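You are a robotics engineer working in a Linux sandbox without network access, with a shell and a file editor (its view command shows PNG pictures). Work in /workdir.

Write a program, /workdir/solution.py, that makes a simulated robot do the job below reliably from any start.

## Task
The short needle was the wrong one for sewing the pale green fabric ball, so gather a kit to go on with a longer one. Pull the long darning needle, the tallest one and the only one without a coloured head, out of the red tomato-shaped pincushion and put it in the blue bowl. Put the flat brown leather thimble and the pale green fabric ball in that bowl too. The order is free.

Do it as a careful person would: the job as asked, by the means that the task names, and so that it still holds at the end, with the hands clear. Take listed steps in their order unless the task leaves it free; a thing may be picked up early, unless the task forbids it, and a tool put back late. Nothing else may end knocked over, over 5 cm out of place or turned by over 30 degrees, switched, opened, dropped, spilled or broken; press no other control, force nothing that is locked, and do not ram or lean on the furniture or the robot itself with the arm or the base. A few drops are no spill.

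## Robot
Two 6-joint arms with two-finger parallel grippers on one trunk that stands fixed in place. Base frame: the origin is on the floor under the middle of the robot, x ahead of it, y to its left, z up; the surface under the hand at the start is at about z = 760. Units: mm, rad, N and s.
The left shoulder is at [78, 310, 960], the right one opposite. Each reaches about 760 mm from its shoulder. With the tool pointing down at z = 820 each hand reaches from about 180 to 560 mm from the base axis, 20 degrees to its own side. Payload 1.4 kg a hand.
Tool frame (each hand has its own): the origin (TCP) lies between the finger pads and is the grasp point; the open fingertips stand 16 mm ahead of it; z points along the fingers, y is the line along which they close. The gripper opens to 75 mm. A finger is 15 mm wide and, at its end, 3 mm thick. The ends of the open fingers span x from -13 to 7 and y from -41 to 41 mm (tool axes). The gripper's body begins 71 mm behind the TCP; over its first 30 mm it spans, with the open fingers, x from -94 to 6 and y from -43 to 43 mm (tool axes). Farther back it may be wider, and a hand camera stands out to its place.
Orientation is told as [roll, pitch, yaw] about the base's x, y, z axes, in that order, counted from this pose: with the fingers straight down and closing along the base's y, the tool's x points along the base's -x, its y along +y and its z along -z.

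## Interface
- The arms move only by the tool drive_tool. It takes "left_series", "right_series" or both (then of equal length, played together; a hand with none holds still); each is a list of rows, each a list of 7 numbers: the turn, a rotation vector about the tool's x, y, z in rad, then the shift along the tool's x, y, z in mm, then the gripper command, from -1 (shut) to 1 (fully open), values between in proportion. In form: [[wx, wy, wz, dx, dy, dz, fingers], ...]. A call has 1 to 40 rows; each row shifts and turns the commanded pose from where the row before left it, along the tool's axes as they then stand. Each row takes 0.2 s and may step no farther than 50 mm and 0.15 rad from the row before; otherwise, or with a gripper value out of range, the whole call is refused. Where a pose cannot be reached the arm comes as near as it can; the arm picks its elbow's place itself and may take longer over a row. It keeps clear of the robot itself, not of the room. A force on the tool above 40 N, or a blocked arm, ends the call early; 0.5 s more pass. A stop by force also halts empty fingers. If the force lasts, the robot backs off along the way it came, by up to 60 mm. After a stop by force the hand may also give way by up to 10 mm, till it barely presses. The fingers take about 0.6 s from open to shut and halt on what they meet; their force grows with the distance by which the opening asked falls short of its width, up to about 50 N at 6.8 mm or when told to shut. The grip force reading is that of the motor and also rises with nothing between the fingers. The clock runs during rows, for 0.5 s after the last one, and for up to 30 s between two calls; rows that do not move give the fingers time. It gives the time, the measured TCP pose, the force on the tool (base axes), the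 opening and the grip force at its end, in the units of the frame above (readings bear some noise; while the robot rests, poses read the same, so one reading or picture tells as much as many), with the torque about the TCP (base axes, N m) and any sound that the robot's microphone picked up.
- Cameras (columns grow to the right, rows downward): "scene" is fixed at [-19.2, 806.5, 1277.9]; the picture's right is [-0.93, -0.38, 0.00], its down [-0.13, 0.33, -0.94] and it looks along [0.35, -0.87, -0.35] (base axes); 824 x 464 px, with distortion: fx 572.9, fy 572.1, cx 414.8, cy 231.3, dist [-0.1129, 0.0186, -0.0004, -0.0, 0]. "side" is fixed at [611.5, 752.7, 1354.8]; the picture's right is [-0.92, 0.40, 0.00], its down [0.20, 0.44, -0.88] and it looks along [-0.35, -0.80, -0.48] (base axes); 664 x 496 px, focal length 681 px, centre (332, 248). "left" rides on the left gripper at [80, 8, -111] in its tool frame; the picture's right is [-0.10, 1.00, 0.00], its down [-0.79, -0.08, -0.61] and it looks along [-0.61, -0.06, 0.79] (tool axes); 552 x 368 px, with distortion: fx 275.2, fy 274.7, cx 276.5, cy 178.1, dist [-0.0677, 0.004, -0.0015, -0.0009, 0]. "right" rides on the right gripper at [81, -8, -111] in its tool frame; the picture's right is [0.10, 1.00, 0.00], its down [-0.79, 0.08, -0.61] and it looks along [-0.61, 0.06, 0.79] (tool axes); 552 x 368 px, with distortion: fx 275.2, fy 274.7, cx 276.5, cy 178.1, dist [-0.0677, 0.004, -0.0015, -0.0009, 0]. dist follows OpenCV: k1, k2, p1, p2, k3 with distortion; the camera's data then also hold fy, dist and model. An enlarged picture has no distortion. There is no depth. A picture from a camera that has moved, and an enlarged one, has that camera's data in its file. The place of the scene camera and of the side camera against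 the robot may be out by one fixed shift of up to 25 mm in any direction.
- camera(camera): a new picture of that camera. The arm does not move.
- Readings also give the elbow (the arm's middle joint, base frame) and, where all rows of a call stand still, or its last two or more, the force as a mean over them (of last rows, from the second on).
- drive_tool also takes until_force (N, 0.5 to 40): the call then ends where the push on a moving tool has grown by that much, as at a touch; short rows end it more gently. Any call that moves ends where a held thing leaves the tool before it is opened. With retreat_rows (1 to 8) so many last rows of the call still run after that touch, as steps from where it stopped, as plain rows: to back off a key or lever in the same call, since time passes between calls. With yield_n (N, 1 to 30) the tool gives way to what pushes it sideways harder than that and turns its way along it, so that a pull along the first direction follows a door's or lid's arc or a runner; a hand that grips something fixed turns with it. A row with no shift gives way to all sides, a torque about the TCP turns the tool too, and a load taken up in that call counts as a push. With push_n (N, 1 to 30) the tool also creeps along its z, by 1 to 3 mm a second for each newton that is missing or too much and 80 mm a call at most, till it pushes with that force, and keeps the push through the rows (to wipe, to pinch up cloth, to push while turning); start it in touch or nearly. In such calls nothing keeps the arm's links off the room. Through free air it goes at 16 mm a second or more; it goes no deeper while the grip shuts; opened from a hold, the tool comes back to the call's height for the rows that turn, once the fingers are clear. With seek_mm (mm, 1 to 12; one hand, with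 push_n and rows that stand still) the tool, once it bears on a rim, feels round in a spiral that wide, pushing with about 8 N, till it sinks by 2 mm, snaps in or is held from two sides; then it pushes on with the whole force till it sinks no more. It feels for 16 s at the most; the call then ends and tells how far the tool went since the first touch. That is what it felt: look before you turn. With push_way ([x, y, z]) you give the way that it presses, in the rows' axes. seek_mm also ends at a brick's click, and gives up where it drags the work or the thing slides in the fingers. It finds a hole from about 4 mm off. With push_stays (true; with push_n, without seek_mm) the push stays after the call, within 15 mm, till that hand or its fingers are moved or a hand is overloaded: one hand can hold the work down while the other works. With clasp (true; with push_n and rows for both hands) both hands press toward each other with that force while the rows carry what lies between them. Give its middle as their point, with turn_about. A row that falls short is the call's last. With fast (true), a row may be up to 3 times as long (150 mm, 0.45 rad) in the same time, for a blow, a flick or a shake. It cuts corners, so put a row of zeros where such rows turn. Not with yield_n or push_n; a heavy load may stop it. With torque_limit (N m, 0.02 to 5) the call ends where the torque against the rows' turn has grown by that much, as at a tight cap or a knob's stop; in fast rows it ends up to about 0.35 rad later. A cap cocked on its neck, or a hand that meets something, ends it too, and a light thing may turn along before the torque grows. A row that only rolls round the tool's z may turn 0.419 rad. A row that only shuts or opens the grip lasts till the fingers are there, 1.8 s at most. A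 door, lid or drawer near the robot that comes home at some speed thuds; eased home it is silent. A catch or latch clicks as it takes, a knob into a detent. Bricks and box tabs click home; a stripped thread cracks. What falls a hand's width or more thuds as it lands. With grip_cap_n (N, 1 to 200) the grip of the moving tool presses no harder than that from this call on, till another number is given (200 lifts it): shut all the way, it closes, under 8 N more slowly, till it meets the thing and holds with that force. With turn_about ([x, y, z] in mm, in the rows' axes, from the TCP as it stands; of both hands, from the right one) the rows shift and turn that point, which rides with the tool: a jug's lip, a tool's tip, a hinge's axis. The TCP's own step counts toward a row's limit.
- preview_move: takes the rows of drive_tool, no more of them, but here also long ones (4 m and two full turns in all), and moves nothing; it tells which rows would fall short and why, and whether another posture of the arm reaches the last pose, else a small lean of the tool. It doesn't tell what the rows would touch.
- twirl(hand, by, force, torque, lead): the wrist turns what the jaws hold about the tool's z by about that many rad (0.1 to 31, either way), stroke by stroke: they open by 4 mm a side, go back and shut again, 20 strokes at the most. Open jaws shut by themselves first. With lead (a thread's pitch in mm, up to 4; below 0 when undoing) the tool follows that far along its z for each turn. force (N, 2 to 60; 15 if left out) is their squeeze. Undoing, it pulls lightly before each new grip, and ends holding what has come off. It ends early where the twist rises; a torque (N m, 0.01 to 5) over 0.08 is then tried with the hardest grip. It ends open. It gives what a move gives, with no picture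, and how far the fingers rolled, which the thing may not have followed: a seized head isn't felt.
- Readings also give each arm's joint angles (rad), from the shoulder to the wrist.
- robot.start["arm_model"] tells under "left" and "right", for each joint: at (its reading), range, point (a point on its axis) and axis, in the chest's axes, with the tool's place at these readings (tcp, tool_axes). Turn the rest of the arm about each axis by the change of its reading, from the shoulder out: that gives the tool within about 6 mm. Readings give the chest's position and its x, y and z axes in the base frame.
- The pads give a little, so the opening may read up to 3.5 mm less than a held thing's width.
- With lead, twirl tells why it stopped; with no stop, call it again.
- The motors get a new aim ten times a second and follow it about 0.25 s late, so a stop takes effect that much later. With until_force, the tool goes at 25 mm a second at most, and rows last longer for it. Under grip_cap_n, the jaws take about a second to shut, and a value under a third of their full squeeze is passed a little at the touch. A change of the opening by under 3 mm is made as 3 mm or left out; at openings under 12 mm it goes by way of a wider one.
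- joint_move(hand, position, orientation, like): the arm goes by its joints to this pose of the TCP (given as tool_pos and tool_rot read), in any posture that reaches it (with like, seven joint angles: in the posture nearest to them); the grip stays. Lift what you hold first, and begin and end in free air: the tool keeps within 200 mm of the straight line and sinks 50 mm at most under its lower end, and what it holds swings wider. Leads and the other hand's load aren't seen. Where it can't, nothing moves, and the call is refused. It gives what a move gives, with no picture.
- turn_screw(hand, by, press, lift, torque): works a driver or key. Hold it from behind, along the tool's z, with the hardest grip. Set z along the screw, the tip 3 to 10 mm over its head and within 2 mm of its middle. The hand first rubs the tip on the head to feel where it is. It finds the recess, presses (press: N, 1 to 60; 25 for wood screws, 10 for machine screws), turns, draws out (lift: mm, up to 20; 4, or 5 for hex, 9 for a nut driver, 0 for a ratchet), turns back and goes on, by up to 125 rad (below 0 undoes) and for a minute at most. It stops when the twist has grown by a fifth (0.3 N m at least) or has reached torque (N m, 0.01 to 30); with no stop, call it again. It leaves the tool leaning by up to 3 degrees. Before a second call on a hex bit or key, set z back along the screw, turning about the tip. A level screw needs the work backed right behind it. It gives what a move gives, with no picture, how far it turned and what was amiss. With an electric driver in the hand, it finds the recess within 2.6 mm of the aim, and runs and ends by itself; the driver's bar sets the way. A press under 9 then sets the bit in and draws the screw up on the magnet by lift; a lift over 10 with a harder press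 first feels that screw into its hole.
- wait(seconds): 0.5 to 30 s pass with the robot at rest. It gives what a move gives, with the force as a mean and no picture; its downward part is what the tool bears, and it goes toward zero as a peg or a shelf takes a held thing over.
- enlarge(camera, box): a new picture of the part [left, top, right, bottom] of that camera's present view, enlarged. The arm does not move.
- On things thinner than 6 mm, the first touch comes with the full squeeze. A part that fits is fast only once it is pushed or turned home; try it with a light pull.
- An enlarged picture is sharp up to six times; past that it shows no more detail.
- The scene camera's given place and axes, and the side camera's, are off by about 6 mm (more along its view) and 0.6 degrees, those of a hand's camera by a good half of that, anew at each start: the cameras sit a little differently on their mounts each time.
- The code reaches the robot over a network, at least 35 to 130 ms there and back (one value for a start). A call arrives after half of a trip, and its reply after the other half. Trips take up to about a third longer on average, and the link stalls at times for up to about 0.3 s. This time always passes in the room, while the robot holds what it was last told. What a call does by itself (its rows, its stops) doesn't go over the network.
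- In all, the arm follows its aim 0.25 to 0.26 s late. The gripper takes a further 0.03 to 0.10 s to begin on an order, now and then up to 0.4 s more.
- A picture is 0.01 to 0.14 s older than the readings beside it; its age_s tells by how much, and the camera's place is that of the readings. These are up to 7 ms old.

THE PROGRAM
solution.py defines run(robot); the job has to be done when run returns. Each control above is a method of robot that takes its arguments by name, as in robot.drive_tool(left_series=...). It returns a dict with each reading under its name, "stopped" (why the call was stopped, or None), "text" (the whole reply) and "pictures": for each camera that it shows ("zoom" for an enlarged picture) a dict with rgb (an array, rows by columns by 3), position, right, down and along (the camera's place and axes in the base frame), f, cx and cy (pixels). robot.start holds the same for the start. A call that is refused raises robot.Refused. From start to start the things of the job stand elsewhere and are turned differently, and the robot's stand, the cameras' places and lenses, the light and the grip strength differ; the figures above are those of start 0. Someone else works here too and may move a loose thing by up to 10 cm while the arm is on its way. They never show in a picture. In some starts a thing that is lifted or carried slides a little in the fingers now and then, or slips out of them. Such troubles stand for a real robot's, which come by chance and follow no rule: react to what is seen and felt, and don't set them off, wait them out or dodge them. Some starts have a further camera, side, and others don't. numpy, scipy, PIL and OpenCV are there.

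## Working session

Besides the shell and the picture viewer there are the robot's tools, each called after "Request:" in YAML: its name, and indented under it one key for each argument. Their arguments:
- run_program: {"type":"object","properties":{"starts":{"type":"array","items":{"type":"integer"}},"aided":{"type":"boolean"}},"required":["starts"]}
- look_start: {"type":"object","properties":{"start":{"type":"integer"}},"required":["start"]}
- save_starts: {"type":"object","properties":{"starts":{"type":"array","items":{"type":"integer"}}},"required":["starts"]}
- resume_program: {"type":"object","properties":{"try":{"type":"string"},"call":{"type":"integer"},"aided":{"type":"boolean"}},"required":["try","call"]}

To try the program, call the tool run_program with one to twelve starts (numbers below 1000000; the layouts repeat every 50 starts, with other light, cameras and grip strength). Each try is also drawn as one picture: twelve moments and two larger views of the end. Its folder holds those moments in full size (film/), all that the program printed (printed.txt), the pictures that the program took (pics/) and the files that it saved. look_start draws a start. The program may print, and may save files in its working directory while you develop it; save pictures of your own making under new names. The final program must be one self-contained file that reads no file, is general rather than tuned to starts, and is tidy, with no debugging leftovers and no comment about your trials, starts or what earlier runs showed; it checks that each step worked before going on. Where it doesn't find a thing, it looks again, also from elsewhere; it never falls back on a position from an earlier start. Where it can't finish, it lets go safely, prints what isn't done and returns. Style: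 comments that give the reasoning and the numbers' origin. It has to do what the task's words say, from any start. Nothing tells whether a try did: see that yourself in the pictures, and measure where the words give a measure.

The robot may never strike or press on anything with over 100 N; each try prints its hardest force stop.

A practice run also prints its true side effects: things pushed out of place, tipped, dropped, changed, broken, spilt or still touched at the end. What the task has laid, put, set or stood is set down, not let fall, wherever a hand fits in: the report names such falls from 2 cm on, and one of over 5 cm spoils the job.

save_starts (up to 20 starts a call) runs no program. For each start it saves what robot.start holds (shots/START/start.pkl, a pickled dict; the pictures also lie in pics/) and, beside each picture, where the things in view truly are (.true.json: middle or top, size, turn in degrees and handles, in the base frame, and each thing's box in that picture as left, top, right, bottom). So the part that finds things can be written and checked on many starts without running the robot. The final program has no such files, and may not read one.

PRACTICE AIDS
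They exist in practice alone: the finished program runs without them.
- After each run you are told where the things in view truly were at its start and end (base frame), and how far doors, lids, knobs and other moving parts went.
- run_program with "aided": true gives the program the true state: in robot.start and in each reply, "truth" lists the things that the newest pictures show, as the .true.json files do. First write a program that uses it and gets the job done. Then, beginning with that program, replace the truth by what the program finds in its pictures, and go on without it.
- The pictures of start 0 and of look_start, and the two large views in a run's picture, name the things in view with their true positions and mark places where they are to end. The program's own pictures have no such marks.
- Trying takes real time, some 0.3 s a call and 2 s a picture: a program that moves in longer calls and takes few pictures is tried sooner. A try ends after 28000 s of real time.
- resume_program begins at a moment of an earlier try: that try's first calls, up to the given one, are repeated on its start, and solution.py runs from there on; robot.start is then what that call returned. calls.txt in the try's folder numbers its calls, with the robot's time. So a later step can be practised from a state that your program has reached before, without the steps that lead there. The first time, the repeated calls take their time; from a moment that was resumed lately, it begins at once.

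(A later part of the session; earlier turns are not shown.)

```bash
cd /workdir && wc -l src/* && cat src/a_head.py src/b_view.py
```

```text
  123 src/a_head.py
  176 src/b_view.py
  267 src/c_find.py
  114 src/d_needle.py
  150 src/e_arm.py
  118 src/f_plan.py
  461 src/g_job.py
 1409 total
"""Put the darning needle, the leather thimble and the fabric ball into the blue bowl.

The arms' readings are degrees off and the cameras sit loosely, so each hand first
calibrates itself from its own pictures, and every thing is measured again from close by
just before the hand goes for it. All lengths are in mm, in the base frame unless told.
"""
from collections import namedtuple
from itertools import combinations, cycle, product

import cv2
import numpy as np
from scipy.ndimage import correlate1d, map_coordinates
from scipy.optimize import least_squares, minimize
from scipy.spatial.transform import Rotation

UP = np.array([0.0, 0.0, 1.0])
TABLE = 760.0                   # height of the table, from the robot's description
CLOTH = TABLE + 5               # top of the quilt and its mat, where nearly all texture is
WORK_AREA = (190, 720), (-480, 480)     # x and y range of the table that the hands can serve

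# Measured sizes of the things.
BOWL_RADIUS, BOWL_DEPTH = 61.0, 43.0
BOWL_SECTION = (24, 34, 44, 52, 58), (6.5, 11, 19, 30, BOWL_DEPTH)     # inside: radius, height
BALL_RADIUS = 15.5
CUSHION_RADIUS, CUSHION_HEIGHT = 33.0, 44.0
THIMBLE_LENGTH, THIMBLE_WIDTH, THIMBLE_HEIGHT = 46.0, 25.0, 12.0
NEEDLE_LENGTH, NEEDLE_TOP = 60.0, TABLE + 80        # its top as it stands in the pincushion
# What the hand keeps clear of: a radius, and the top over the thing's middle (pins included).
BULK = {"ball": (17, 16), "thimble": (17, 7), "pincushion": (36, 39), "needle": (0, 0)}

# A finger is a wedge. Its end lies 16 ahead of the TCP and is 11 wide; the edge on the
# camera's side runs straight back, the other one flares out by 0.85 per mm.
TIP_Z, TIP_X, FLARE = 16.0, 5.5, 0.85
UPRIGHT = 20            # at this tilt (degrees) the wedge stands upright and takes least room
FULL_OPENING = 75.0

# Ways to take a thing, the best first: the opening (6 to 10 to spare on each side), the point
# of the tool frame that goes to its middle when the fingertips stand on the table, and its
# angle to the hand. The later ones are for a thing that lies close beside another.
Grip = namedtuple("Grip", "opening hold angle")
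GRIPS = {"thimble": (Grip(46.0, (-1, 0, 10), 0), Grip(64.0, (-1, 0, 10), 90),
                     Grip(38.0, (-12, 0, 10), 0), Grip(38.0, (11, 0, 10), 0)),
         "ball": (Grip(54.0, (-4, 0, 3), 0), Grip(48.0, (-8, 0, 3), 0), Grip(48.0, (4, 0, 3), 0))}
SQUEEZE = 20            # N; ample for things of a few grams, and easy on leather and cloth
FULL_SQUEEZE = 200      # lifts the cap, for the needle: a looser grip lets it swivel
EMPTY = 4.0             # fingers closer than this hold neither ball nor thimble (8 even on its edge)
NEEDLE_OPENING, NEEDLE_HOLD = 18.0, np.array([0.0, 0.0, 5.0])
NEEDLE_OVERLAP = 8.0    # of its top beyond the middle of the pads; the fingers then clear the pins
PULL = 70.0             # frees the needle (20 in the cushion) and lifts its point over the pins
TRAVEL = TABLE + 115    # an empty hand at this height clears all things, the needle too (80)
CARRY = 75.0            # lifts a thing over the bowl's rim (43), though the arm may sag by 15
# A load waits this far over the rim: little, so that it has not far to fall should it slip.
# The hand's height is good to 8 once it has touched the table, and to 15 before (the needle).
OVER_RIM = {"thimble": 9.0, "ball": 9.0, "needle": 30.0}
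HEIGHT_DOUBT = 18.0     # of the hand's height as the pictures give it: 5 % of their distance
LET_GO = 14.0           # how far the fingers open to release a thing


class Trouble(Exception):
    """A step did not work; the message says which."""


class Missing(Trouble):
    """A search from all sides has not found a thing."""


# ------------------------------------------------------------------------------ geometry

def unit(v):
    return v / np.linalg.norm(v, axis=-1, keepdims=True)


def turn(rotation_vector):
    return Rotation.from_rotvec(rotation_vector).as_matrix()


def turn_between(start, end):
    """Rotation vector, in base axes, that takes one attitude to another."""
    return Rotation.from_matrix(end @ np.swapaxes(start, -1, -2)).as_rotvec()


def from_angles(roll_pitch_yaw):
    """Tool axes (as columns) for an orientation told the robot's way."""
    return Rotation.from_euler("xyz", roll_pitch_yaw).as_matrix() @ np.diag([-1.0, 1.0, -1.0])


def attitude(heading, tilt, roll=0.0):
    """Tool axes facing `heading`, the fingers swung forward from plumb by `tilt` (degrees)."""
    return from_angles(np.radians(np.stack(np.broadcast_arrays(roll, -tilt, heading), axis=-1)))


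def compass(heading):
    angle = np.radians(heading)
    return np.stack([np.cos(angle), np.sin(angle), 0 * angle], axis=-1)


def bearing(v):
    return np.degrees(np.arctan2(v[1], v[0]))


def askew(a, b):
    """Angle between two lines with these headings."""
    return np.abs((a - b + 90) % 180 - 90)


def apart(a, b):
    """Horizontal distance."""
    return np.linalg.norm((np.asarray(a) - b)[..., :2], axis=-1)


def at_height(point, z):
    return np.array([point[0], point[1], z])


def finger_points(opening, side, backs):
    """Points on the edges of one finger in the tool frame, `backs` mm behind its end."""
    points = []
    for back in backs:
        thickness = np.interp(back, [0, 25, 75], [3, 7, 27])
        for x in np.linspace(TIP_X, -TIP_X - FLARE * back, 3):
            points += [(x, side * (opening / 2 + t), TIP_Z - back) for t in (0, thickness)]
    return np.array(points)


# ------------------------------------------------------------------------------ pictures

class View:
    """A hand camera's picture, with the arm's best knowledge of where the camera was."""

    def __init__(self, picture, arm):
        self.rgb = np.ascontiguousarray(picture["rgb"])
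        f = picture["f"]
        self.matrix = np.array([[f, 0, picture["cx"]],
                                [0, picture.get("fy", f), picture["cy"]], [0, 0, 1]])
        self.distortion = np.array(picture.get("dist", np.zeros(5)), float)
        self.tcp, self.tool, self.opening = arm.p, arm.R, arm.width
        self.eye = arm.p + arm.R @ arm.camera_place
        self.axes = arm.R @ arm.camera_axes

    def shift(self, rotation, offset):
        """Correct the hand's pose by a turn about the TCP and an offset."""
        self.eye = self.tcp + rotation @ (self.eye - self.tcp) + offset
        self.tcp = self.tcp + offset
        self.axes, self.tool = rotation @ self.axes, rotation @ self.tool

    def pixels(self, points):
        points = np.asarray(points, float)
        local = (points - self.eye) @ self.axes
        x, y = np.moveaxis(local[..., :2] / np.maximum(local[..., 2:], 1.0), -1, 0)
        k1, k2, p1, p2, _ = self.distortion
        r2 = np.minimum(x * x + y * y, 3.0)     # the lens model holds only in the picture
        gain = 1 + k1 * r2 + k2 * r2 * r2
        bent = np.stack([x * gain + 2 * p1 * x * y + p2 * (r2 + 2 * x * x),
                         y * gain + 2 * p2 * x * y + p1 * (r2 + 2 * y * y)], axis=-1)
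        return bent * self.matrix.diagonal()[:2] + self.matrix[:2, 2]

    def rays(self, pixels):
        pixels = np.asarray(pixels, float).reshape(-1, 1, 2)
        flat = cv2.undistortPoints(pixels, self.matrix, self.distortion)[:, 0]
        return unit(np.column_stack([flat, np.ones(len(flat))])) @ self.axes.T

    def on_plane(self, pixels, z):
        """Where the pixels' rays meet the level z; rays that never do end far away."""
        rays = self.rays(pixels)
        return self.eye + rays * ((z - self.eye[2]) / np.minimum(rays[:, 2:], -1e-3))

    def scale(self, point):
        """Pixels per mm at a point."""
        return self.matrix[0, 0] / max((point - self.eye) @ self.axes[:, 2], 1.0)

    def free(self, margin=1.5):
        """Mask of the pixels that the hand itself doesn't cover."""
        mask = np.ones(self.rgb.shape[:2], np.uint8)
        body = np.array(list(product((8, -94), (-70, 70), (-56, -95))))
        for part in (finger_points(self.opening, 1, (0, 25)), finger_points(self.opening, -1, (0, 25)),
                     finger_points(self.opening, 1, (25, 75)), finger_points(self.opening, -1, (25, 75)),
                     body):
            outline = cv2.convexHull(self.pixels(self.tcp + part @ self.tool.T).astype(np.int32))
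            cv2.fillConvexPoly(mask, outline, 0)
            cv2.polylines(mask, [outline], True, 0, int(2 * margin * self.scale(self.tcp)) + 1)
        return mask

    def log_colours(self):
        """Logarithms of red, green and blue: their differences don't depend on brightness."""
        return cv2.split(np.log(cv2.GaussianBlur(self.rgb.astype(np.float32), (0, 0), 0.8) + 6))


def sample(image, pixels):
    return map_coordinates(image, [pixels[..., 1], pixels[..., 0]], order=1, cval=0.0)


def edge_steps(image, corners, shifts):
    """Outside less inside along a line of corners (turning right), for each shift of the line."""
    lengths = np.r_[0, np.linalg.norm(np.diff(corners, axis=0), axis=1).cumsum()]
    line = np.column_stack([np.interp(np.linspace(0, lengths[-1], 61), lengths, c) for c in corners.T])
    middles, outward = (line[1:] + line[:-1]) / 2, 1.2 * unit(np.diff(line, axis=0))[:, ::-1] * [1, -1]
    return sample(image, middles + outward + shifts[:, None]) - sample(image, middles - outward + shifts[:, None])


def find_camera_offset(views):
    """How far the camera sits from its assumed place (tool axes), from the open fingertips.

    The outline of each fingertip is slid over the pictures till it has dark inside and
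    bright outside; the camera is then put where it would see the tips there.
    """
    view = views[0]
    brightness = [np.log(v.rgb.max(axis=2) + 10.0) for v in views]
    shifts = np.mgrid[-18:18:0.5, -18:18:0.5].reshape(2, -1).T
    tips, seen = [], []
    for side in (-1, 1):
        # The open tips' inner faces are 38 from the middle (41 outside, 3 thick).
        corners = np.array([(-TIP_X - 24 * FLARE, 38, TIP_Z - 24), (-TIP_X, 38, TIP_Z),
                            (TIP_X, 38, TIP_Z), (TIP_X, 41, TIP_Z), (TIP_X, 44.5, TIP_Z - 24)])
        corners = view.tcp + (corners * [1, side, 1]) @ view.tool.T
        outline = view.pixels(corners)
        contrast = sum(edge_steps(image, outline[::side], shifts).clip(-0.2, 0.6).mean(axis=1)
                       for image in brightness)
        tips.append(corners[2])
        seen.append(outline[2] + shifts[contrast.argmax()])
    fit = least_squares(lambda d: (view.pixels(tips - view.tool @ d) - seen).ravel(), np.zeros(3))
    # The mount is off by a few mm; more than that, or tips that disagree, is a false match.
    return fit.x if np.abs(fit.fun).max() < 1.5 and np.linalg.norm(fit.x) < 14 else None


def matched_rays(views):
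    """Features seen in two views: the views' numbers and the two rays, for all pairs."""
    sift = cv2.SIFT_create(2000, contrastThreshold=0.015)
    features = []
    for view in views:
        grey = cv2.createCLAHE(2.0, (4, 4)).apply(cv2.cvtColor(view.rgb, cv2.COLOR_RGB2GRAY))
        spots, looks = sift.detectAndCompute(grey, view.free(margin=4))
        features.append((view.rays([s.pt for s in spots]), np.sqrt(looks / looks.sum(axis=1, keepdims=True)))
                        if len(spots) > 10 else None)
    rows = [np.empty((0, 8))]
    for a, b in combinations([i for i, f in enumerate(features) if f], 2):
        pairs = cv2.BFMatcher().knnMatch(features[a][1], features[b][1], k=2)
        rows += [np.r_[a, b, features[a][0][m.queryIdx], features[b][0][m.trainIdx]]
                 for m, runner_up in pairs if m.distance < 0.8 * runner_up.distance]
    rows = np.vstack(rows)
    return rows[:, 0].astype(int), rows[:, 1].astype(int), rows[:, 2:5], rows[:, 5:]


def adjust_views(views, doubt_degrees, doubt_height):
    """Move the views till matched rays meet, and meet on the cloth where they are near it.

    The readings' error is nearly the same in neighbouring poses: one common turn and height
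    offset, and per view only the joints' play (about 0.25 degrees and 1 mm). Returns the
    common part, or None, with the views untouched, where too few features agree.
    """
    a, b, ray_a, ray_b = matched_rays(views)
    tcps = np.array([v.tcp for v in views])
    arms = np.array([v.eye - v.tcp for v in views])
    spread = np.r_[[np.radians(doubt_degrees)] * 3, doubt_height,
                   ([np.radians(0.25)] * 3 + [1.0] * 3) * len(views)]

    def corrections(x):
        own = x[4:].reshape(-1, 6)
        return turn(own[:, :3]) @ turn(x[:3]), own[:, 3:] + x[3] * UP

    def misses(x):
        """Per match: how far the rays pass each other (pixels), and where (mm over the cloth)."""
        rotations, offsets = corrections(x)
        eyes = tcps + offsets + np.einsum("nij,nj->ni", rotations, arms)
        u = np.einsum("nij,nj->ni", rotations[a], ray_a)
        v = np.einsum("nij,nj->ni", rotations[b], ray_b)
        base, normal = eyes[b] - eyes[a], np.cross(u, v)
        along = (np.cross(base, v) * normal).sum(1) / np.maximum((normal ** 2).sum(1), 1e-9)
        gap = (unit(np.cross(base, u)) * v).sum(1) * views[0].matrix[0, 0]
        return gap, eyes[a, 2] + along * u[:, 2] - CLOTH

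    def refine(x, gap_scale, height_scale):
        """One Gauss-Newton step, with weights that ignore what is far beyond the scales."""
        residual = np.concatenate(misses(x))
        jacobian = np.column_stack([(np.concatenate(misses(x + step)) - residual) / step.sum()
                                    for step in np.diag(spread * 1e-3)])
        scales = np.repeat([gap_scale, height_scale], len(a))
        weights = 1 / (scales * (1 + (residual / scales) ** 2)) ** 2
        return x - np.linalg.solve(jacobian.T * weights @ jacobian + np.diag(spread ** -2),
                                   jacobian.T @ (weights * residual) + x / spread ** 2)

    if len(a) < 40:
        return None
    x = np.zeros(len(spread))
    for gap_scale in (20, 10, 5, 3, 2, 1, 1):
        x = refine(x, gap_scale, 1e9)
    gap, height = misses(x)
    levels = np.arange(-25.0, 26.0)
    x[3] -= levels[(np.abs(height[np.abs(gap) < 1.5] - levels[:, None]) < 5).sum(1).argmax()]
    for height_scale in (8, 6, 4, 3, 3, 3):
        x = refine(x, 0.7, height_scale)
    gap, height = misses(x)
    agree = (np.abs(gap) < 1) & (np.abs(height) < 4)
    if min(np.sum(agree & ((a == i) | (b == i))) for i in range(len(views))) < 15 \
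            or np.linalg.norm(x[:3]) > np.radians(10):
        return None
    for view, rotation, offset in zip(views, *corrections(x)):
        view.shift(rotation, offset)
    return turn(x[:3]), x[3]
```

```bash
cd /workdir && cat src/c_find.py src/d_needle.py
```

```text
# ------------------------------------------------------------------------------ finding things

# Where a thing was seen: its middle, how clearly, the way it lies if it is long, whether
# all of it was in view, and whether the table is known to be bare beyond its ends.
Sighting = namedtuple("Sighting", "place score heading whole in_the_open", defaults=(0.0, 0.0, True, False))


def distinct(sightings, merit):
    """The best sighting of each place, the best of all first."""
    best = []
    for sighting in sorted(sightings, key=merit, reverse=True):
        if sighting.score > 0.08 and all(apart(sighting.place, other.place) > 30 for other in best):
            best.append(sighting)
    return best


class Patch:
    """A region of a picture that stands out in some colour measure."""

    def __init__(self, view, contour, measure, free):
        self.view = view
        self.fill = cv2.contourArea(contour) / cv2.contourArea(cv2.convexHull(contour))
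        self.outline = contour[:, 0].astype(float)
        along = np.roll(self.outline, -3, axis=0) - np.roll(self.outline, 3, axis=0)
        outward = unit(along[:, ::-1] * [1, -1] + 1e-9) * np.sign(cv2.contourArea(contour, True))
        self.inner, self.outer = self.outline - 2 * outward, self.outline + 2.5 * outward
        self.true_edge = sample(free, self.outer) > 0.9     # not cut by hand or picture's edge
        self.step = sample(measure, self.inner) - sample(measure, self.outer)
        spokes = self.outline - self.outline.mean(axis=0)
        self.body = self.outline - np.array([0.2, 0.5, 0.8])[:, None, None] * spokes
        ring = self.outline + np.array([0.5, 1.0])[:, None, None] * spokes
        self.ring = ring[sample(free, ring) > 0.9]

    def inside(self, image):
        return np.median(sample(image, self.body))

    def plain_ground(self, hue):
        """1 where most of the surroundings have one hue, as the table has; less on patchwork."""
        around = sample(hue, self.ring) if len(self.ring) else np.zeros(1)
        return 0.35 + 0.65 * likeness(np.median(np.abs(around - np.median(around))), 0, 0.05)

    def sharpness(self):
        """The step in the measure that most of the outline shows."""
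        return np.mean(np.minimum(self.step[self.true_edge], 1.5 * np.median(self.step[self.true_edge])))

    def as_round(self, z):
        """Middle on the level z and the two half widths, were this a round thing."""
        rays = self.view.rays(cv2.convexHull(self.outline.astype(np.float32))[:, 0])
        facing = Rotation.align_vectors([UP], [unit(rays.mean(axis=0))])[0]
        local = facing.apply(rays)
        moments = cv2.moments((1000 * local[:, :2] / local[:, 2:]).astype(np.float32))
        ray = facing.inv().apply([moments["m10"], moments["m01"], 1000 * moments["m00"]])
        offset = ray * (z - self.view.eye[2]) / min(ray[2], -1e-3)
        half_widths = 2e-3 * np.sqrt(np.linalg.eigvalsh(second_moments(moments)))
        return self.view.eye + offset, half_widths * np.linalg.norm(offset)


def second_moments(moments):
    return np.array([[moments["mu20"], moments["mu11"]], [moments["mu11"], moments["mu02"]]]) / moments["m00"]


def in_work_area(place):
    return all(low < value < high for value, (low, high) in zip(place, WORK_AREA))


def patches(view, measure, levels, z, radius):
    """Regions of about that radius at height z, cut from the measure at each level in turn.

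    No one threshold suits all lights, so all are tried and the shapes decide.
    """
    free = view.free()
    for level in levels:
        mask = cv2.morphologyEx((measure > level) * free, cv2.MORPH_OPEN, np.ones((3, 3)))
        for contour in cv2.findContours(mask, cv2.RETR_LIST, cv2.CHAIN_APPROX_NONE)[0]:
            area = cv2.contourArea(contour, True)       # holes come with the other sign
            if area > -40:
                continue
            place = view.on_plane(contour[:, 0].mean(axis=0), z)[0]
            if in_work_area(place) and 0.35 < np.sqrt(-area / np.pi) / view.scale(place) / radius < 1.9:
                patch = Patch(view, contour, measure, free.astype(np.float32))
                if patch.true_edge.mean() > 0.3:
                    yield patch


def likeness(value, wanted, tolerance):
    return np.exp(-0.5 * ((value - wanted) / tolerance) ** 2)


def find_ball(view):
    """Round, of the ball's size, and greener than both the wood and the bowl."""
    red, green, blue = view.log_colours()
    measure = np.minimum(green - red + 0.1, green - blue + 0.02)
    measure = cv2.morphologyEx(measure, cv2.MORPH_CLOSE, np.ones((3, 3)))   # over its white threads
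    for patch in patches(view, measure, np.arange(-0.12, 0.3, 0.03), TABLE + BALL_RADIUS, BALL_RADIUS):
        if patch.inside(green - blue) < 0.1 or patch.inside(green - red) < -0.05:
            continue
        place, (narrow, wide) = patch.as_round(TABLE + BALL_RADIUS)
        score = (likeness(narrow, BALL_RADIUS - 0.7, 2.5) * likeness(wide, BALL_RADIUS + 0.5, 2.5)
                 * likeness(patch.fill, 0.97, 0.12) * min(patch.sharpness() / 0.12, 1.2)
                 * patch.plain_ground(red - green))
        yield Sighting(place, score, whole=patch.true_edge.mean() > 0.9)


def find_cushion(view):
    """Round, of the pincushion's size, and of a deeper red than anything on the quilt."""
    red, green, _ = view.log_colours()
    z = TABLE + CUSHION_HEIGHT / 2
    measure = cv2.morphologyEx(red - green, cv2.MORPH_CLOSE, np.ones((5, 5)))    # over its seams
    for patch in patches(view, measure, np.arange(0.6, 1.4, 0.1), z, CUSHION_RADIUS):
        place, (narrow, wide) = patch.as_round(z)
        score = (likeness(narrow, CUSHION_RADIUS - 4, 5) * likeness(wide, CUSHION_RADIUS + 1, 5)
                 * likeness(patch.fill, 1, 0.2) * min(patch.sharpness() / 0.5, 1.2))
        yield Sighting(place, score, whole=patch.true_edge.mean() > 0.9)


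def thimble_shape(place, heading):
    """Points on the thimble: a sleeve, oval at its mouth and sewn flat at its other end."""
    angles = np.arange(12) * np.pi / 6
    mouth = np.column_stack([np.full(12, -1.0), np.cos(angles), np.sin(angles)])
    seam = [(1, side, top) for side in (-0.85, 0.85) for top in (-0.2, 0.2)]
    points = np.vstack([mouth, seam]) * [THIMBLE_LENGTH, THIMBLE_WIDTH, THIMBLE_HEIGHT] / 2
    return place + points @ turn(np.radians(heading) * UP).T


def fit_thimble(view, brightness, place, heading):
    """Slide and turn the thimble's silhouette onto sharp edges; a shadow's edges are soft."""
    shifts = np.mgrid[-8:8.1:0.7, -8:8.1:0.7].reshape(2, -1).T * view.scale(place)
    fits = []
    for tried in heading + np.add.outer((0, 180), np.arange(-24, 25, 6)).ravel():
        outline = cv2.convexHull(view.pixels(thimble_shape(place, tried)).astype(np.float32))[:, 0]
        edges = np.tanh(edge_steps(brightness, np.vstack([outline, outline[0]]), shifts) / 0.2).mean(axis=1)
        fits.append((edges.max(), tried, *shifts[edges.argmax()]))
    edges, heading, *shift = max(fits)
    return edges, view.on_plane(view.pixels(place) + shift, place[2])[0], heading


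def brown_oblongs(view, measure, levels, step):
    """Patches of the thimble's colour and size; `step` is a sharp edge's in this measure."""
    red, green, blue = view.log_colours()
    z = TABLE + THIMBLE_HEIGHT / 2
    for patch in patches(view, measure, levels, z, 18):
        if patch.inside(red - blue) < 0.2 or not 0.05 < patch.inside(red - green) < 0.55:
            continue
        moments = cv2.moments(view.on_plane(patch.outline, z)[:, :2].astype(np.float32))
        place = np.array([moments["m10"] / moments["m00"], moments["m01"] / moments["m00"], z])
        variances, directions = np.linalg.eigh(second_moments(moments))
        width, length = np.sqrt(12 * variances)         # sides of the like rectangle
        # Its shadow and, seen aslant, its thickness add some mm to the outline.
        score = (likeness(length, THIMBLE_LENGTH + 2, 11) * likeness(width, THIMBLE_WIDTH, 7)
                 * likeness(patch.fill, 0.97, 0.25) * min(patch.sharpness() / step, 1)
                 * patch.plain_ground(red - green))
        yield Sighting(place, score, bearing(directions[:, 1]), patch.true_edge.mean() > 0.9)


def bare_beyond_ends(view, brightness, place, heading):
    """Whether no edge shows where a plumb finger would flare out, 70 mm either way from the thimble.

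    Wood grain and shadows change the brightness by under 10 % per mm, a thing's edge by 20 %.
    """
    along, across = np.meshgrid(np.r_[-70:-33, 34:71], np.arange(-30, 31, 3))
    spots = at_height(place, TABLE) + np.dstack([along, across]) @ compass(heading + np.array([0, 90]))
    pixels = view.pixels(spots)
    slopes = np.hypot(*np.gradient(cv2.GaussianBlur(brightness, (0, 0), 1.0))) * view.scale(place)
    return np.mean(sample(slopes * view.free(margin=5), pixels) > 0.12) < 0.015


def find_thimble(view):
    """A sharp-edged brown oblong of the thimble's size.

    Against the wood it stands out most by its lack of blue (the quilt's dark hem is
    purplish); where a shadow joins it, by its fuller colour.
    """
    red, green, blue = view.log_colours()
    rough = [*brown_oblongs(view, -blue - 3 * np.maximum(blue - green, 0), -np.arange(2.4, 4.9, 0.1), 0.4),
             *brown_oblongs(view, red - blue, np.arange(0.25, 1.0, 0.05), 0.25)]
    for guess in distinct(rough, lambda sighting: sighting.score)[:4]:
        edges, place, heading = fit_thimble(view, blue, guess.place, guess.heading)
        body = view.pixels(np.vstack([place + f * (thimble_shape(place, heading) - place) for f in (0.3, 0.6)]))
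        brown = np.mean((np.abs(sample(red - green, body) - 0.3) < 0.2) & (sample(green - blue, body) > 0.1))
        score = guess.score ** 0.5 * max(edges, 0) ** 1.5 * brown ** 4
        yield Sighting(place, score, heading, guess.whole, bare_beyond_ends(view, green, place, heading))


def fit_rim(view, guess):
    """The circle near a guess along which blueness falls off outward.

    Returns its middle and radius, and how many of its 60 spokes are in view and show an edge.
    The rim is bluer than wood, and lighter than the quilt's blue and its own outer wall.
    """
    red, _, blue = view.log_colours()
    spokes, radii = compass(np.arange(0, 360, 6)), np.arange(40, 82, 0.25)
    profiles = view.pixels(guess + radii[:, None, None] * spokes)
    shown = sample(view.free().astype(np.float32), profiles) > 0.9
    values = np.array([sample(image, profiles) for image in (blue, blue - red)])
    # The step is taken over 2 mm, and is clear from 15 % on.
    steps = np.tanh((np.roll(values, 4, axis=1) - np.roll(values, -4, axis=1)).max(axis=0) / 0.15) * shown
    circles = np.mgrid[-6:6.1, -6:6.1, BOWL_RADIUS - 8:BOWL_RADIUS + 8.1:0.5].reshape(3, -1).T
    on_circle = np.searchsorted(radii, circles[:, 2:] + circles[:, :2] @ spokes[:, :2].T), np.arange(len(spokes))
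    edges = steps[on_circle].sum(axis=1)
    x, y, radius = circles[edges >= edges.max() - 2].mean(axis=0)
    return guess + [x, y, 0], radius, shown[on_circle][edges.argmax()].sum(), edges.max()


def range_bowl(view, guess):
    """The rim's middle with its true distance, which its known size gives to about 1 %."""
    middle, radius, _, _ = fit_rim(view, guess)
    return view.eye + (middle - view.eye) * BOWL_RADIUS / radius


def find_bowl(view):
    """A sharp circle of the rim's size with blue inside; gives the rim's middle."""
    red, green, blue = view.log_colours()
    free = view.free().astype(np.float32)
    # A map of the rim's level in cells of 2 mm, and on it the look of a bowl round each cell.
    cells = np.stack(np.meshgrid(*(np.arange(low - 70, high + 70, 2.0) for low, high in WORK_AREA),
                                 TABLE + BOWL_DEPTH, indexing="ij"), axis=-1)[:, :, 0]
    pixels = view.pixels(cells)
    shown = (sample(free, pixels) > 0.9).astype(np.float32)
    offsets = np.mgrid[-70:71:2.0, -70:71:2.0]
    distance = np.hypot(*offsets) + 1e-9
    disc, ring = (distance < BOWL_RADIUS - 6) * 1.0, likeness(distance, BOWL_RADIUS, 3)

    def mean_over(kernel, image):
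        """Mean over the part in view; less than a third in view counts as a third."""
        return cv2.filter2D(image * shown, -1, kernel) / np.maximum(cv2.filter2D(shown, -1, np.abs(kernel)), np.abs(kernel).sum() / 3)

    blues = mean_over(disc, sample(np.float32((blue - red > 0.05) & (green - red > 0)), pixels))
    inward = 0
    for image in (blue, blue - red):
        slope = np.gradient(sample(image, pixels))
        slope = slope / (np.hypot(*slope) + 0.05) * cv2.erode(shown, np.ones((3, 3)))
        inward = inward - sum(mean_over(ring * offset / distance, part) for offset, part in zip(offsets, slope))
    looks = np.maximum(inward, 0) * blues ** 2
    peaks = np.flatnonzero((looks == cv2.dilate(looks, np.ones((15, 15)))) & (looks > 0.02))
    for peak in peaks[np.argsort(-looks.flat[peaks])[:3]]:
        place, _, count, edges = fit_rim(view, cells.reshape(-1, 3)[peak])
        yield Sighting(place, (edges / max(count, 30)) ** 2 * blues.flat[peak] ** 2, whole=count > 33)


def find_in_bowl(view, bowl, name):
    """The ball or the thimble among the bowl's blue, by colour alone: one may half hide the other."""
    red, green, blue = view.log_colours()
    coloured = (green - blue > 0.1) & ((red - green < 0.08) if name == "ball" else (red - green > 0.14))
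    inside = np.zeros(red.shape, np.uint8)
    cv2.fillConvexPoly(inside, view.pixels(bowl + (BOWL_RADIUS - 9) * compass(np.arange(0, 360, 10))).astype(np.int32), 1)
    mask = cv2.morphologyEx(coloured * inside * view.free(), cv2.MORPH_OPEN, np.ones((3, 3)))
    z = TABLE + BOWL_SECTION[1][0] + BULK[name][1]
    area = mask.sum() / view.scale(at_height(bowl, z)) ** 2
    note("in bowl", name, area)
    if area < 200:      # mm^2, a quarter of either thing
        return None
    return Sighting(view.on_plane(np.argwhere(mask).mean(axis=0)[::-1], z)[0], 1.0)


def bowl_shows(view, bowl):
    """Whether the picture is blue where the inner wall of a bowl at this place would be."""
    red, _, blue = view.log_colours()
    wall = view.pixels(np.vstack([at_height(bowl, TABLE + height) + radius * compass(np.arange(0, 360, 10))
                                  for radius, height in zip(*BOWL_SECTION)][:-1]))
    shown = sample(view.free().astype(np.float32), wall) > 0.9
    note("bowl shows", shown.sum(), np.mean(sample(blue - red, wall[shown]) > 0))
    return np.sum(sample(blue - red, wall[shown]) > 0) >= 0.5 * shown.sum()


FINDERS = {"ball": find_ball, "pincushion": find_cushion, "thimble": find_thimble, "bowl": find_bowl}


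# ------------------------------------------------------------------------------ finding the needle

class Streaks:
    """How much each pixel of a view looks like part of a needle, for each of 12 directions.

    Steel shows dark in one place and bright in the next, so all that counts is a thin
    stripe that differs in the same way from both its sides.
    """
    DIRECTIONS = 12

    def __init__(self, view, near):
        self.view = view
        colours = np.log(view.rgb.astype(np.float32) + 12)
        aside = max(2.0, 1.1 * view.scale(near))        # just clear of a needle 1 mm thick
        grid = np.mgrid[-12:13, -12:13][::-1].transpose(1, 2, 0)
        maps = []
        for angle in np.arange(self.DIRECTIONS) * np.pi / self.DIRECTIONS:
            along, across = grid @ [np.cos(angle), np.sin(angle)], grid @ [-np.sin(angle), np.cos(angle)]
            strokes = [likeness(along, 0, aside) * likeness(across, at, 0.6) for at in (0, -aside, aside)]
            middle, one, other = (cv2.filter2D(colours, -1, s / s.sum()) for s in strokes)
            stripe = np.minimum(middle - one, middle - other).clip(0) + np.minimum(one - middle, other - middle).clip(0)
            # Saturated at a contrast of some 15 %, so that length counts rather than glare.
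            maps.append(np.tanh(cv2.GaussianBlur(stripe.mean(axis=2), (0, 0), 0.8) / 0.12))
        self.maps = np.array(maps) * view.free()

    def along(self, lines):
        """The evidence at the points of straight lines, given as [..., point, xyz]."""
        pixels = self.view.pixels(lines)
        run = pixels[..., -1:, :] - pixels[..., :1, :]
        direction = np.round(np.arctan2(run[..., 1], run[..., 0]) / np.pi * self.DIRECTIONS) % self.DIRECTIONS
        where = np.broadcast_arrays(direction, pixels[..., 1], pixels[..., 0])
        return map_coordinates(self.maps, where, order=1)


def line_end(evidence):
    """Index at which a line that begins with clear evidence fades out."""
    return np.cumsum(evidence - 0.5 * np.median(evidence[:len(evidence) // 4])).argmax()


def find_standing_needle(views, cushion):
    """Top end and upward direction of the tallest shaft in the pincushion, or None.

    The pins' heads end 17 mm over the cushion and the needle 36 mm, so a steep line that all
    views show from 10 to 30 mm over it can only be the needle.
    """
    level = cushion[2] + CUSHION_HEIGHT / 2 + 22
    streaks = [Streaks(view, at_height(cushion, level)) for view in views]
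    rises = np.arange(-12.0, 9.0)

    def points(lines, rises):
        """Lines are given as x and y on the level and their two slopes."""
        flat = lines[..., None, :2] + lines[..., None, 2:] * rises[:, None]
        return np.concatenate([flat, np.broadcast_to(level + rises[:, None], flat[..., :1].shape)], axis=-1)

    def support(lines):
        each = np.array([s.along(points(lines, rises)) for s in streaks])
        halves = [each[..., :10].mean(axis=-1), each[..., 10:].mean(axis=-1)]
        return np.exp(np.log(np.concatenate(halves) + 0.02).mean(axis=0))

    # Where on the level do all views see a streak? Try every lean up to 35 degrees from there.
    spots = at_height(cushion, level) + np.pad(np.mgrid[-50:50:0.4, -50:50:0.4].T, ((0, 0), (0, 0), (0, 1)))
    common = np.prod([sample(s.maps.max(axis=0), s.view.pixels(spots)) for s in streaks], axis=0)
    peaks = np.flatnonzero(common == cv2.dilate(common, np.ones((3, 3))))
    spots = spots.reshape(-1, 3)[peaks[np.argsort(-common.flat[peaks])[:150]], :2]
    slopes = np.mgrid[-0.7:0.71:0.05, -0.7:0.71:0.05].reshape(2, -1).T
    lines = np.concatenate(np.broadcast_arrays(spots[:, None], slopes), axis=-1).reshape(-1, 4)
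    fits = [minimize(lambda line: -support(line), line, method="Nelder-Mead",
                     options={"initial_simplex": line + np.diag([0.5, 0.5, 0.04, 0.04, 0])[:, :4],
                              "xatol": 0.01, "fatol": 0.002})
            for line in lines[np.argsort(-support(lines))[:6]]]
    best = min(fits, key=lambda fit: fit.fun)
    shaft = points(best.x, np.arange(-12.0, 40.0, 0.5))
    top = shaft[line_end(np.mean([s.along(shaft) for s in streaks], axis=0))]
    if -best.fun < 0.25 or top[2] < level + 5:
        return None
    return top, unit(shaft[-1] - shaft[0])


def find_shaft(view, root, toward, sideways, play):
    """The needle near where one view should show it: its clearness, and its root and far end.

    The expected line runs from `root` to `toward`; each end may be off `sideways` by `play`.
    """
    streaks = Streaks(view, root)
    offsets = np.mgrid[-play:play:0.25, -2:2.1:0.5].reshape(2, -1).T.cumsum(axis=1)
    ends = np.array([root, toward]) + offsets[:, :, None] * sideways
    evidence = streaks.along(np.linspace(ends[:, 0], ends[:, 1], 40, axis=1))
    support = np.sqrt(evidence[:, :20].mean(axis=1) * evidence[:, 20:].mean(axis=1))
    root, toward = ends[support.argmax()]
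    shaft = root + unit(toward - root) * np.arange(0, NEEDLE_LENGTH, 0.5)[:, None]
    return support.max(), shaft[line_end(streaks.along(shaft))]


def find_lying_needle(view, middle, radius):
    """A straight streak of the needle's length, lying level with `middle` and within `radius` of it."""
    streaks = Streaks(view, middle)
    near = np.zeros(view.rgb.shape[:2], np.uint8)
    cv2.fillConvexPoly(near, view.pixels(middle + radius * compass(np.arange(0, 360, 10))).astype(np.int32), 1)
    third = view.scale(middle) * NEEDLE_LENGTH / 3
    pieces = cv2.HoughLinesP((streaks.maps.max(axis=0) > 0.4) * near, 1, np.pi / 360, int(third / 2),
                             minLineLength=third, maxLineGap=third / 5)
    if pieces is None:
        return None
    ends = view.on_plane(pieces.reshape(-1, 2), middle[2]).reshape(-1, 2, 3)
    headings = bearing((ends[:, 1] - ends[:, 0]).T)[:, None] + np.arange(-3, 3.1, 0.5)
    ways = compass(headings.ravel())
    lines = np.repeat(ends.mean(axis=1), headings.shape[1], axis=0)[:, None] + np.arange(-70, 71)[:, None] * ways[:, None]
    # A needle ends; the mat's edge and the quilt's seams go on beyond its length.
    pattern = np.r_[np.full(12, -1 / 24), np.zeros(6), np.full(55, 1 / 55), np.zeros(6), np.full(12, -1 / 24)]
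    scores = correlate1d(streaks.along(lines), pattern, axis=1, mode="constant")
    line, point = np.unravel_index(scores.argmax(), scores.shape)
    note("lying needle", scores.max(), lines[line, point], bearing(ways[line]), len(pieces))
    return Sighting(lines[line, point], scores.max(), bearing(ways[line])) if scores.max() > 0.4 else None
```

```bash
cd /workdir && cat src/e_arm.py src/f_plan.py
```

```text
# ------------------------------------------------------------------------------ the arms

class Arm:
    """One arm, spoken to in calibrated poses: `p` is its TCP and `R` its tool axes."""
    JOINTS = [0, 1, 3, 4, 5, 6]     # of the seven angles told, the third never moves

    def __init__(self, robot, side):
        self.robot, self.side = robot, side
        self.outward = 1 if side == "left" else -1
        self.skew, self.lift = np.eye(3), 0.0       # the readings' error, till it is measured
        self.calibrated = self.parked = False
        self.read(robot.start)
        self.aim, self.opening = self.reading, FULL_OPENING

        self.first_picture = picture = robot.start["pictures"][side]
        axes = np.array([picture["right"], picture["down"], picture["along"]]).T
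        self.camera_place = self.R.T @ (picture["position"] - self.p)
        self.camera_axes = self.R.T @ Rotation.from_matrix(axes).as_matrix()

        model, chest = robot.start["arm_model"][side], np.array(robot.start["chest position"])
        self.zero, self.ranges, self.pivots, self.joint_axes = (
            np.array(model[key])[self.JOINTS] for key in ("at", "range", "point", "axis"))
        self.pivots = self.pivots + chest
        self.home = np.array(model["tcp"]) + chest, Rotation.from_matrix(np.array(model["tool_axes"]).T).as_matrix()

    def read(self, reply):
        self.reading = np.array(reply[f"{self.side}_tool_pos"]), from_angles(reply[f"{self.side}_tool_rot"])
        self.width = reply[f"{self.side}_grip_width"]
        note("~", setattr(self, "squeeze", reply[f"{self.side}_grasp_force"]))

    @property
    def p(self):
        return self.reading[0] + self.lift * UP

    @property
    def R(self):
        return self.skew @ self.reading[1]

    def facing(self, point):
        """Heading from the shoulder to a point."""
        return bearing(point - self.pivots[0])

    def reaches(self, places, attitudes, spare):
        """Which of these poses the arm reaches with so many mm to spare (damped least squares)."""
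        places = places - self.lift * UP + spare * unit((places - self.pivots[0]) * [1, 1, 0])
        attitudes = self.skew.T @ attitudes
        low, high = (self.ranges + [0.06, -0.06]).T
        angles = np.tile(self.zero, (len(places), 1))
        for _ in range(25):
            rotation, offset, axes, pivots = np.tile(np.eye(3), (len(places), 1, 1)), 0.0, [], []
            for axis, pivot, angle in zip(unit(self.joint_axes), self.pivots, (angles - self.zero).T):
                axes.append(rotation @ axis)
                pivots.append(rotation @ pivot + offset)
                rotation = rotation @ turn(angle[:, None] * axis)
                offset = pivots[-1] - rotation @ pivot
            tcp, axes = rotation @ self.home[0] + offset, np.array(axes)
            # A radian counts as 200 mm, about the hand's length.
            error = np.hstack([places - tcp, 200 * turn_between(rotation @ self.home[1], attitudes)])
            slopes = np.concatenate([np.cross(axes, tcp - pivots), 200 * axes], axis=2).transpose(1, 0, 2)
            step = np.linalg.solve(slopes @ slopes.transpose(0, 2, 1) + 25 * np.eye(6),
                                   slopes @ error[..., None])[..., 0]
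            angles = np.clip(angles + step / np.maximum(1, np.abs(step).max(axis=1, keepdims=True) / 0.5), low, high)
        return np.linalg.norm(error, axis=1) < 1

    def play(self, rows, **options):
        """Run rows, with the fingers as last set. Returns why the call was stopped, if it was."""
        fingers = 2 * self.opening / FULL_OPENING - 1
        series = [[*map(float, row), fingers] for row in rows]
        reply = self.robot.drive_tool(**{f"{self.side}_series": series}, **options)
        self.read(reply)
        self.parked = False
        # After a stop or a shortfall the robot goes on from about where the tool is.
        if reply["stopped"] or any("out of reach" in key for key in reply):
            self.aim = self.reading
        return reply["stopped"]

    def drive(self, shift, rotation=np.zeros(3), speed=120.0):
        """Shift and turn the commanded pose, easing in and out: a sudden end sets the hand swaying."""
        seconds = max(np.linalg.norm(shift) / speed, np.linalg.norm(rotation) / 0.4)
        count = int(np.clip(np.ceil(seconds / 0.2) + 1, 2, 40))
        (place, axes), rows = self.aim, []
        for share in np.diff(-np.cos(np.linspace(0, np.pi, count + 1))) / 2:
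            rows.append(np.r_[axes.T @ rotation, axes.T @ shift] * share)
            axes = turn(rotation * share) @ axes
        self.aim = place + shift, axes
        return self.play(rows)

    def move(self, place, axes=None, speed=120.0):
        """Go straight to a pose; friction leaves the tool a few mm short of it."""
        rotation = np.zeros(3) if axes is None else turn_between(self.aim[1], self.skew.T @ axes)
        return self.drive(place - self.lift * UP - self.aim[0], rotation, speed)

    def creep(self, place, tolerance):
        """Go to a place exactly, by asking again for what the readings show to be missing."""
        for _ in range(4):
            if np.linalg.norm(place - self.p) < tolerance:
                break
            stopped = self.drive(place - self.p, speed=30)
            if stopped:
                return stopped
        return None

    def touch_down(self, lowest):
        """Sink till the fingers stand on something, or the TCP is at this height; rest there lightly.

        A stop on force would often come in free air, as joint friction swings the reading by
        10 N. But the arm gives by 3 mm per N, so a touch shows in the tool's staying behind:
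        by more than the friction's lag (up to 16 mm), and by most of the last step.
        """
        while self.p[2] > lowest:
            before = self.p[2]
            stopped = self.drive(-8 * UP, speed=20)
            note("step", before - self.p[2], self.reading[0][2] - self.aim[0][2])
            if stopped:
                return stopped
            if self.reading[0][2] - self.aim[0][2] > 16 and before - self.p[2] < 2:
                break
        return self.drive((self.reading[0][2] - 4 - self.aim[0][2]) * UP, speed=40)

    def grip(self, opening, force=SQUEEZE):
        self.opening = opening
        return self.play(np.zeros((4, 6)), grip_cap_n=force)

    def rest(self):
        """Let the hand come to rest; its sway blurs the camera's place but hardly shows in the readings."""
        self.read(self.robot.wait(seconds=0.5))

    def look(self):
        self.rest()
        return View(self.robot.camera(camera=self.side)["pictures"][self.side], self)

    def look_closely(self, middle, half_width):
        """An enlarged picture that takes in `half_width` mm to each side of a point."""
        self.rest()
        whole = View(self.first_picture, self)
        size = np.array(whole.rgb.shape[1::-1])
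        half = size / 2 * np.clip(2 * half_width * whole.scale(middle) / size[0], 0.2, 0.95)
        centre = np.clip(whole.pixels(middle), half, size - half)
        box = np.r_[centre - half, centre + half].round().astype(int).tolist()
        return View(self.robot.enlarge(camera=self.side, box=box)["pictures"]["zoom"], self)

    def recalibrate(self, views, doubt_degrees, doubt_height):
        """Correct the views, and with them the arm's idea of its readings' error; returns whether it could."""
        correction = adjust_views(views, doubt_degrees, doubt_height)
        if correction:
            self.skew, self.lift = correction[0] @ self.skew, self.lift + correction[1]
        note("skew", self.side, correction is not None, np.degrees(turn_between(np.eye(3), self.skew)), self.lift)
        return correction is not None


# ------------------------------------------------------------------------------ planning poses

def hand_points(opening):
    """Points on the outside of the fingers, the gripper's body and the camera (tool frame)."""
    body = list(product((6, -44, -94), (-43, 0, 43), (-71, -101)))
    camera = list(product((60, 105), (-30, 30), (-90, -130)))
    fingers = [finger_points(opening, side, np.linspace(0, 75, 8)) for side in (1, -1)]
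    return np.vstack([*fingers, body, camera])


def relief(things, points, margin):
    """Height of the table, or of the things on it widened by `margin`, under each point."""
    heights = np.full(points.shape[:-1], TABLE)
    for name, thing in things.items():
        distance = apart(points, thing.place)
        if name == "bowl":
            radius, top = BOWL_RADIUS, TABLE + np.interp(distance + margin, *BOWL_SECTION)
        else:
            radius, top = BULK[name][0], thing.place[2] + BULK[name][1]
        heights = np.where(distance < radius + margin, np.maximum(heights, top), heights)
    return heights


def lowest_poses(things, spots, attitudes, points, margin=4.0):
    """For each attitude, the TCP over its spot at which the first of the tool's points lands."""
    placed = spots[:, None] + points @ attitudes.transpose(0, 2, 1)
    return spots + (relief(things, placed, margin) - placed[..., 2]).max(axis=1, keepdims=True) * UP


def cheapest_reachable(arm, places, attitudes, costs, hover):
    """The cheapest pose that the arm reaches both as it is and `hover` (a vector) from it.

    An arm stretched to its last 35 mm moves jerkily, which counts 8 against a pose.
    """
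    best, order = (np.inf, None), np.argsort(costs)
    for batch in np.array_split(order, len(order) // 200 + 1):
        if costs[batch[0]] >= best[0]:
            break
        just, easily = (arm.reaches(places[batch], attitudes[batch], spare)
                        & arm.reaches(places[batch] + hover, attitudes[batch], spare) for spare in (8, 35))
        totals = np.where(just, costs[batch] + 8 * ~easily, np.inf)
        if totals.min() < best[0]:
            index = batch[totals.argmin()]
            best = totals.min(), (places[index], attitudes[index])
    return best[1]


def plan_look(arm, place):
    """A pose above the things that points at a place, which then shows clear of the fingers."""
    tilts = np.arange(0, 51, 5)
    attitudes = attitude(arm.facing(place), tilts)
    fingers = attitudes[:, :, 2]
    places = place + fingers * (TRAVEL + 15 - place[2]) / fingers[:, 2:]
    return cheapest_reachable(arm, places, attitudes, 0.2 * np.abs(tilts - 10), 0.0)


def plan_pick(arm, name, thing, others, tilt):
    """The opening and pose for taking a thing off the table, the hand clear of all others."""
    facing = arm.facing(thing.place)
    swings, tilts = np.mgrid[-120:121:5, 0:46:5].reshape(2, -1)
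    attitudes = attitude(facing + swings, tilts)
    # The aim is good to about 4 mm; that little room is taken only if no grip leaves more.
    for margin, grip in product((10, 4), GRIPS[name]):
        spots, hand = thing.place - attitudes @ grip.hold, hand_points(grip.opening)
        places = lowest_poses({}, spots, attitudes, hand)
        clear = lowest_poses(others, spots, attitudes, hand, margin)[:, 2] < places[:, 2] + 0.5
        skews = askew(facing + swings + grip.angle, thing.heading) * (name != "ball")
        costs = 0.4 * np.abs(tilts - tilt) + 0.06 * np.abs(swings) + 0.8 * skews
        pose = cheapest_reachable(arm, places, attitudes, np.where(clear & (skews < 25), costs, np.inf), CARRY * UP)
        if pose:
            note("plan pick", name, margin, grip, "heading", bearing(-pose[1][:, 0]), "tilt", np.degrees(np.arccos(min(1, -pose[1][2, 2]))))
            return grip.opening, *pose
    return None


def plan_needle_grip(arm, top, up, things):
    """The pose with the needle's top flat between the pads and the fingers across it.

    The more the needle stands off from the fingers, the flatter it can be laid down later.
    """
    swings, angles = np.mgrid[-60:61:10, 20:61:5].reshape(2, -1)
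    ahead = compass(arm.facing(top) + swings)
    ahead = unit(ahead - (ahead @ up)[:, None] * up)
    cos, sin = np.cos(np.radians(angles))[:, None], np.sin(np.radians(angles))[:, None]
    x, z = -sin * up - cos * ahead, -cos * up + sin * ahead
    attitudes = np.stack([x, np.cross(z, x), z], axis=-1)
    places = top - NEEDLE_OVERLAP * up - attitudes @ NEEDLE_HOLD
    tilts = np.degrees(np.arccos(-z[:, 2]))
    clear = lowest_poses(things, places, attitudes, hand_points(NEEDLE_OPENING), 10)[:, 2] < places[:, 2]
    # Beyond 45 degrees of tilt the camera hangs as low as the fingertips.
    costs = np.where(clear & (tilts < 45), -angles + 0.2 * np.abs(swings) + 0.5 * tilts, np.inf)
    return cheapest_reachable(arm, places, attitudes, costs, (PULL + 10) * up)


def plan_set_down(arm, outline, middle, things):
    """The pose that brings a held outline lowest near `middle`, with room to open the fingers."""
    facing = arm.facing(middle)
    # With more roll than this, a light thing may stay lying on the lower finger.
    swings, tilts, rolls = np.mgrid[-110:111:10, -20:51:10, -16:17:8].reshape(3, -1)
    shifts = np.vstack([np.zeros(3), *(r * compass(np.arange(0, 360, 45)) for r in (8, 16))])
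    attitudes = np.repeat(attitude(facing + swings, tilts, rolls), len(shifts), axis=0)
    held = outline.mean(axis=0)
    spots = middle + np.tile(shifts, (len(swings), 1)) - attitudes @ held
    places = lowest_poses(things, spots, attitudes, np.vstack([outline, hand_points(arm.width + LET_GO)]))
    turns = np.degrees(np.linalg.norm(turn_between(arm.R, attitudes), axis=1))
    slants = np.degrees(np.arccos(np.minimum(-attitudes[:, 2, 2], 1)))
    costs = (places + attitudes @ held)[:, 2] + 0.04 * turns + 0.1 * np.maximum(slants - 25, 0)
    costs = np.where(turns < 150, costs, np.inf).reshape(-1, len(shifts))
    lowest = np.arange(len(costs)) * len(shifts) + costs.argmin(axis=1)
    return cheapest_reachable(arm, places[lowest], attitudes[lowest], costs.min(axis=1), CARRY * UP)


def outline_of(name, thing):
    """Points on the outside of a thing as it lies."""
    if name == "ball":
        return thing.place + BALL_RADIUS * unit(np.array([d for d in product((-1.0, 0, 1), repeat=3) if any(d)]))
    return thimble_shape(thing.place, thing.heading)
```

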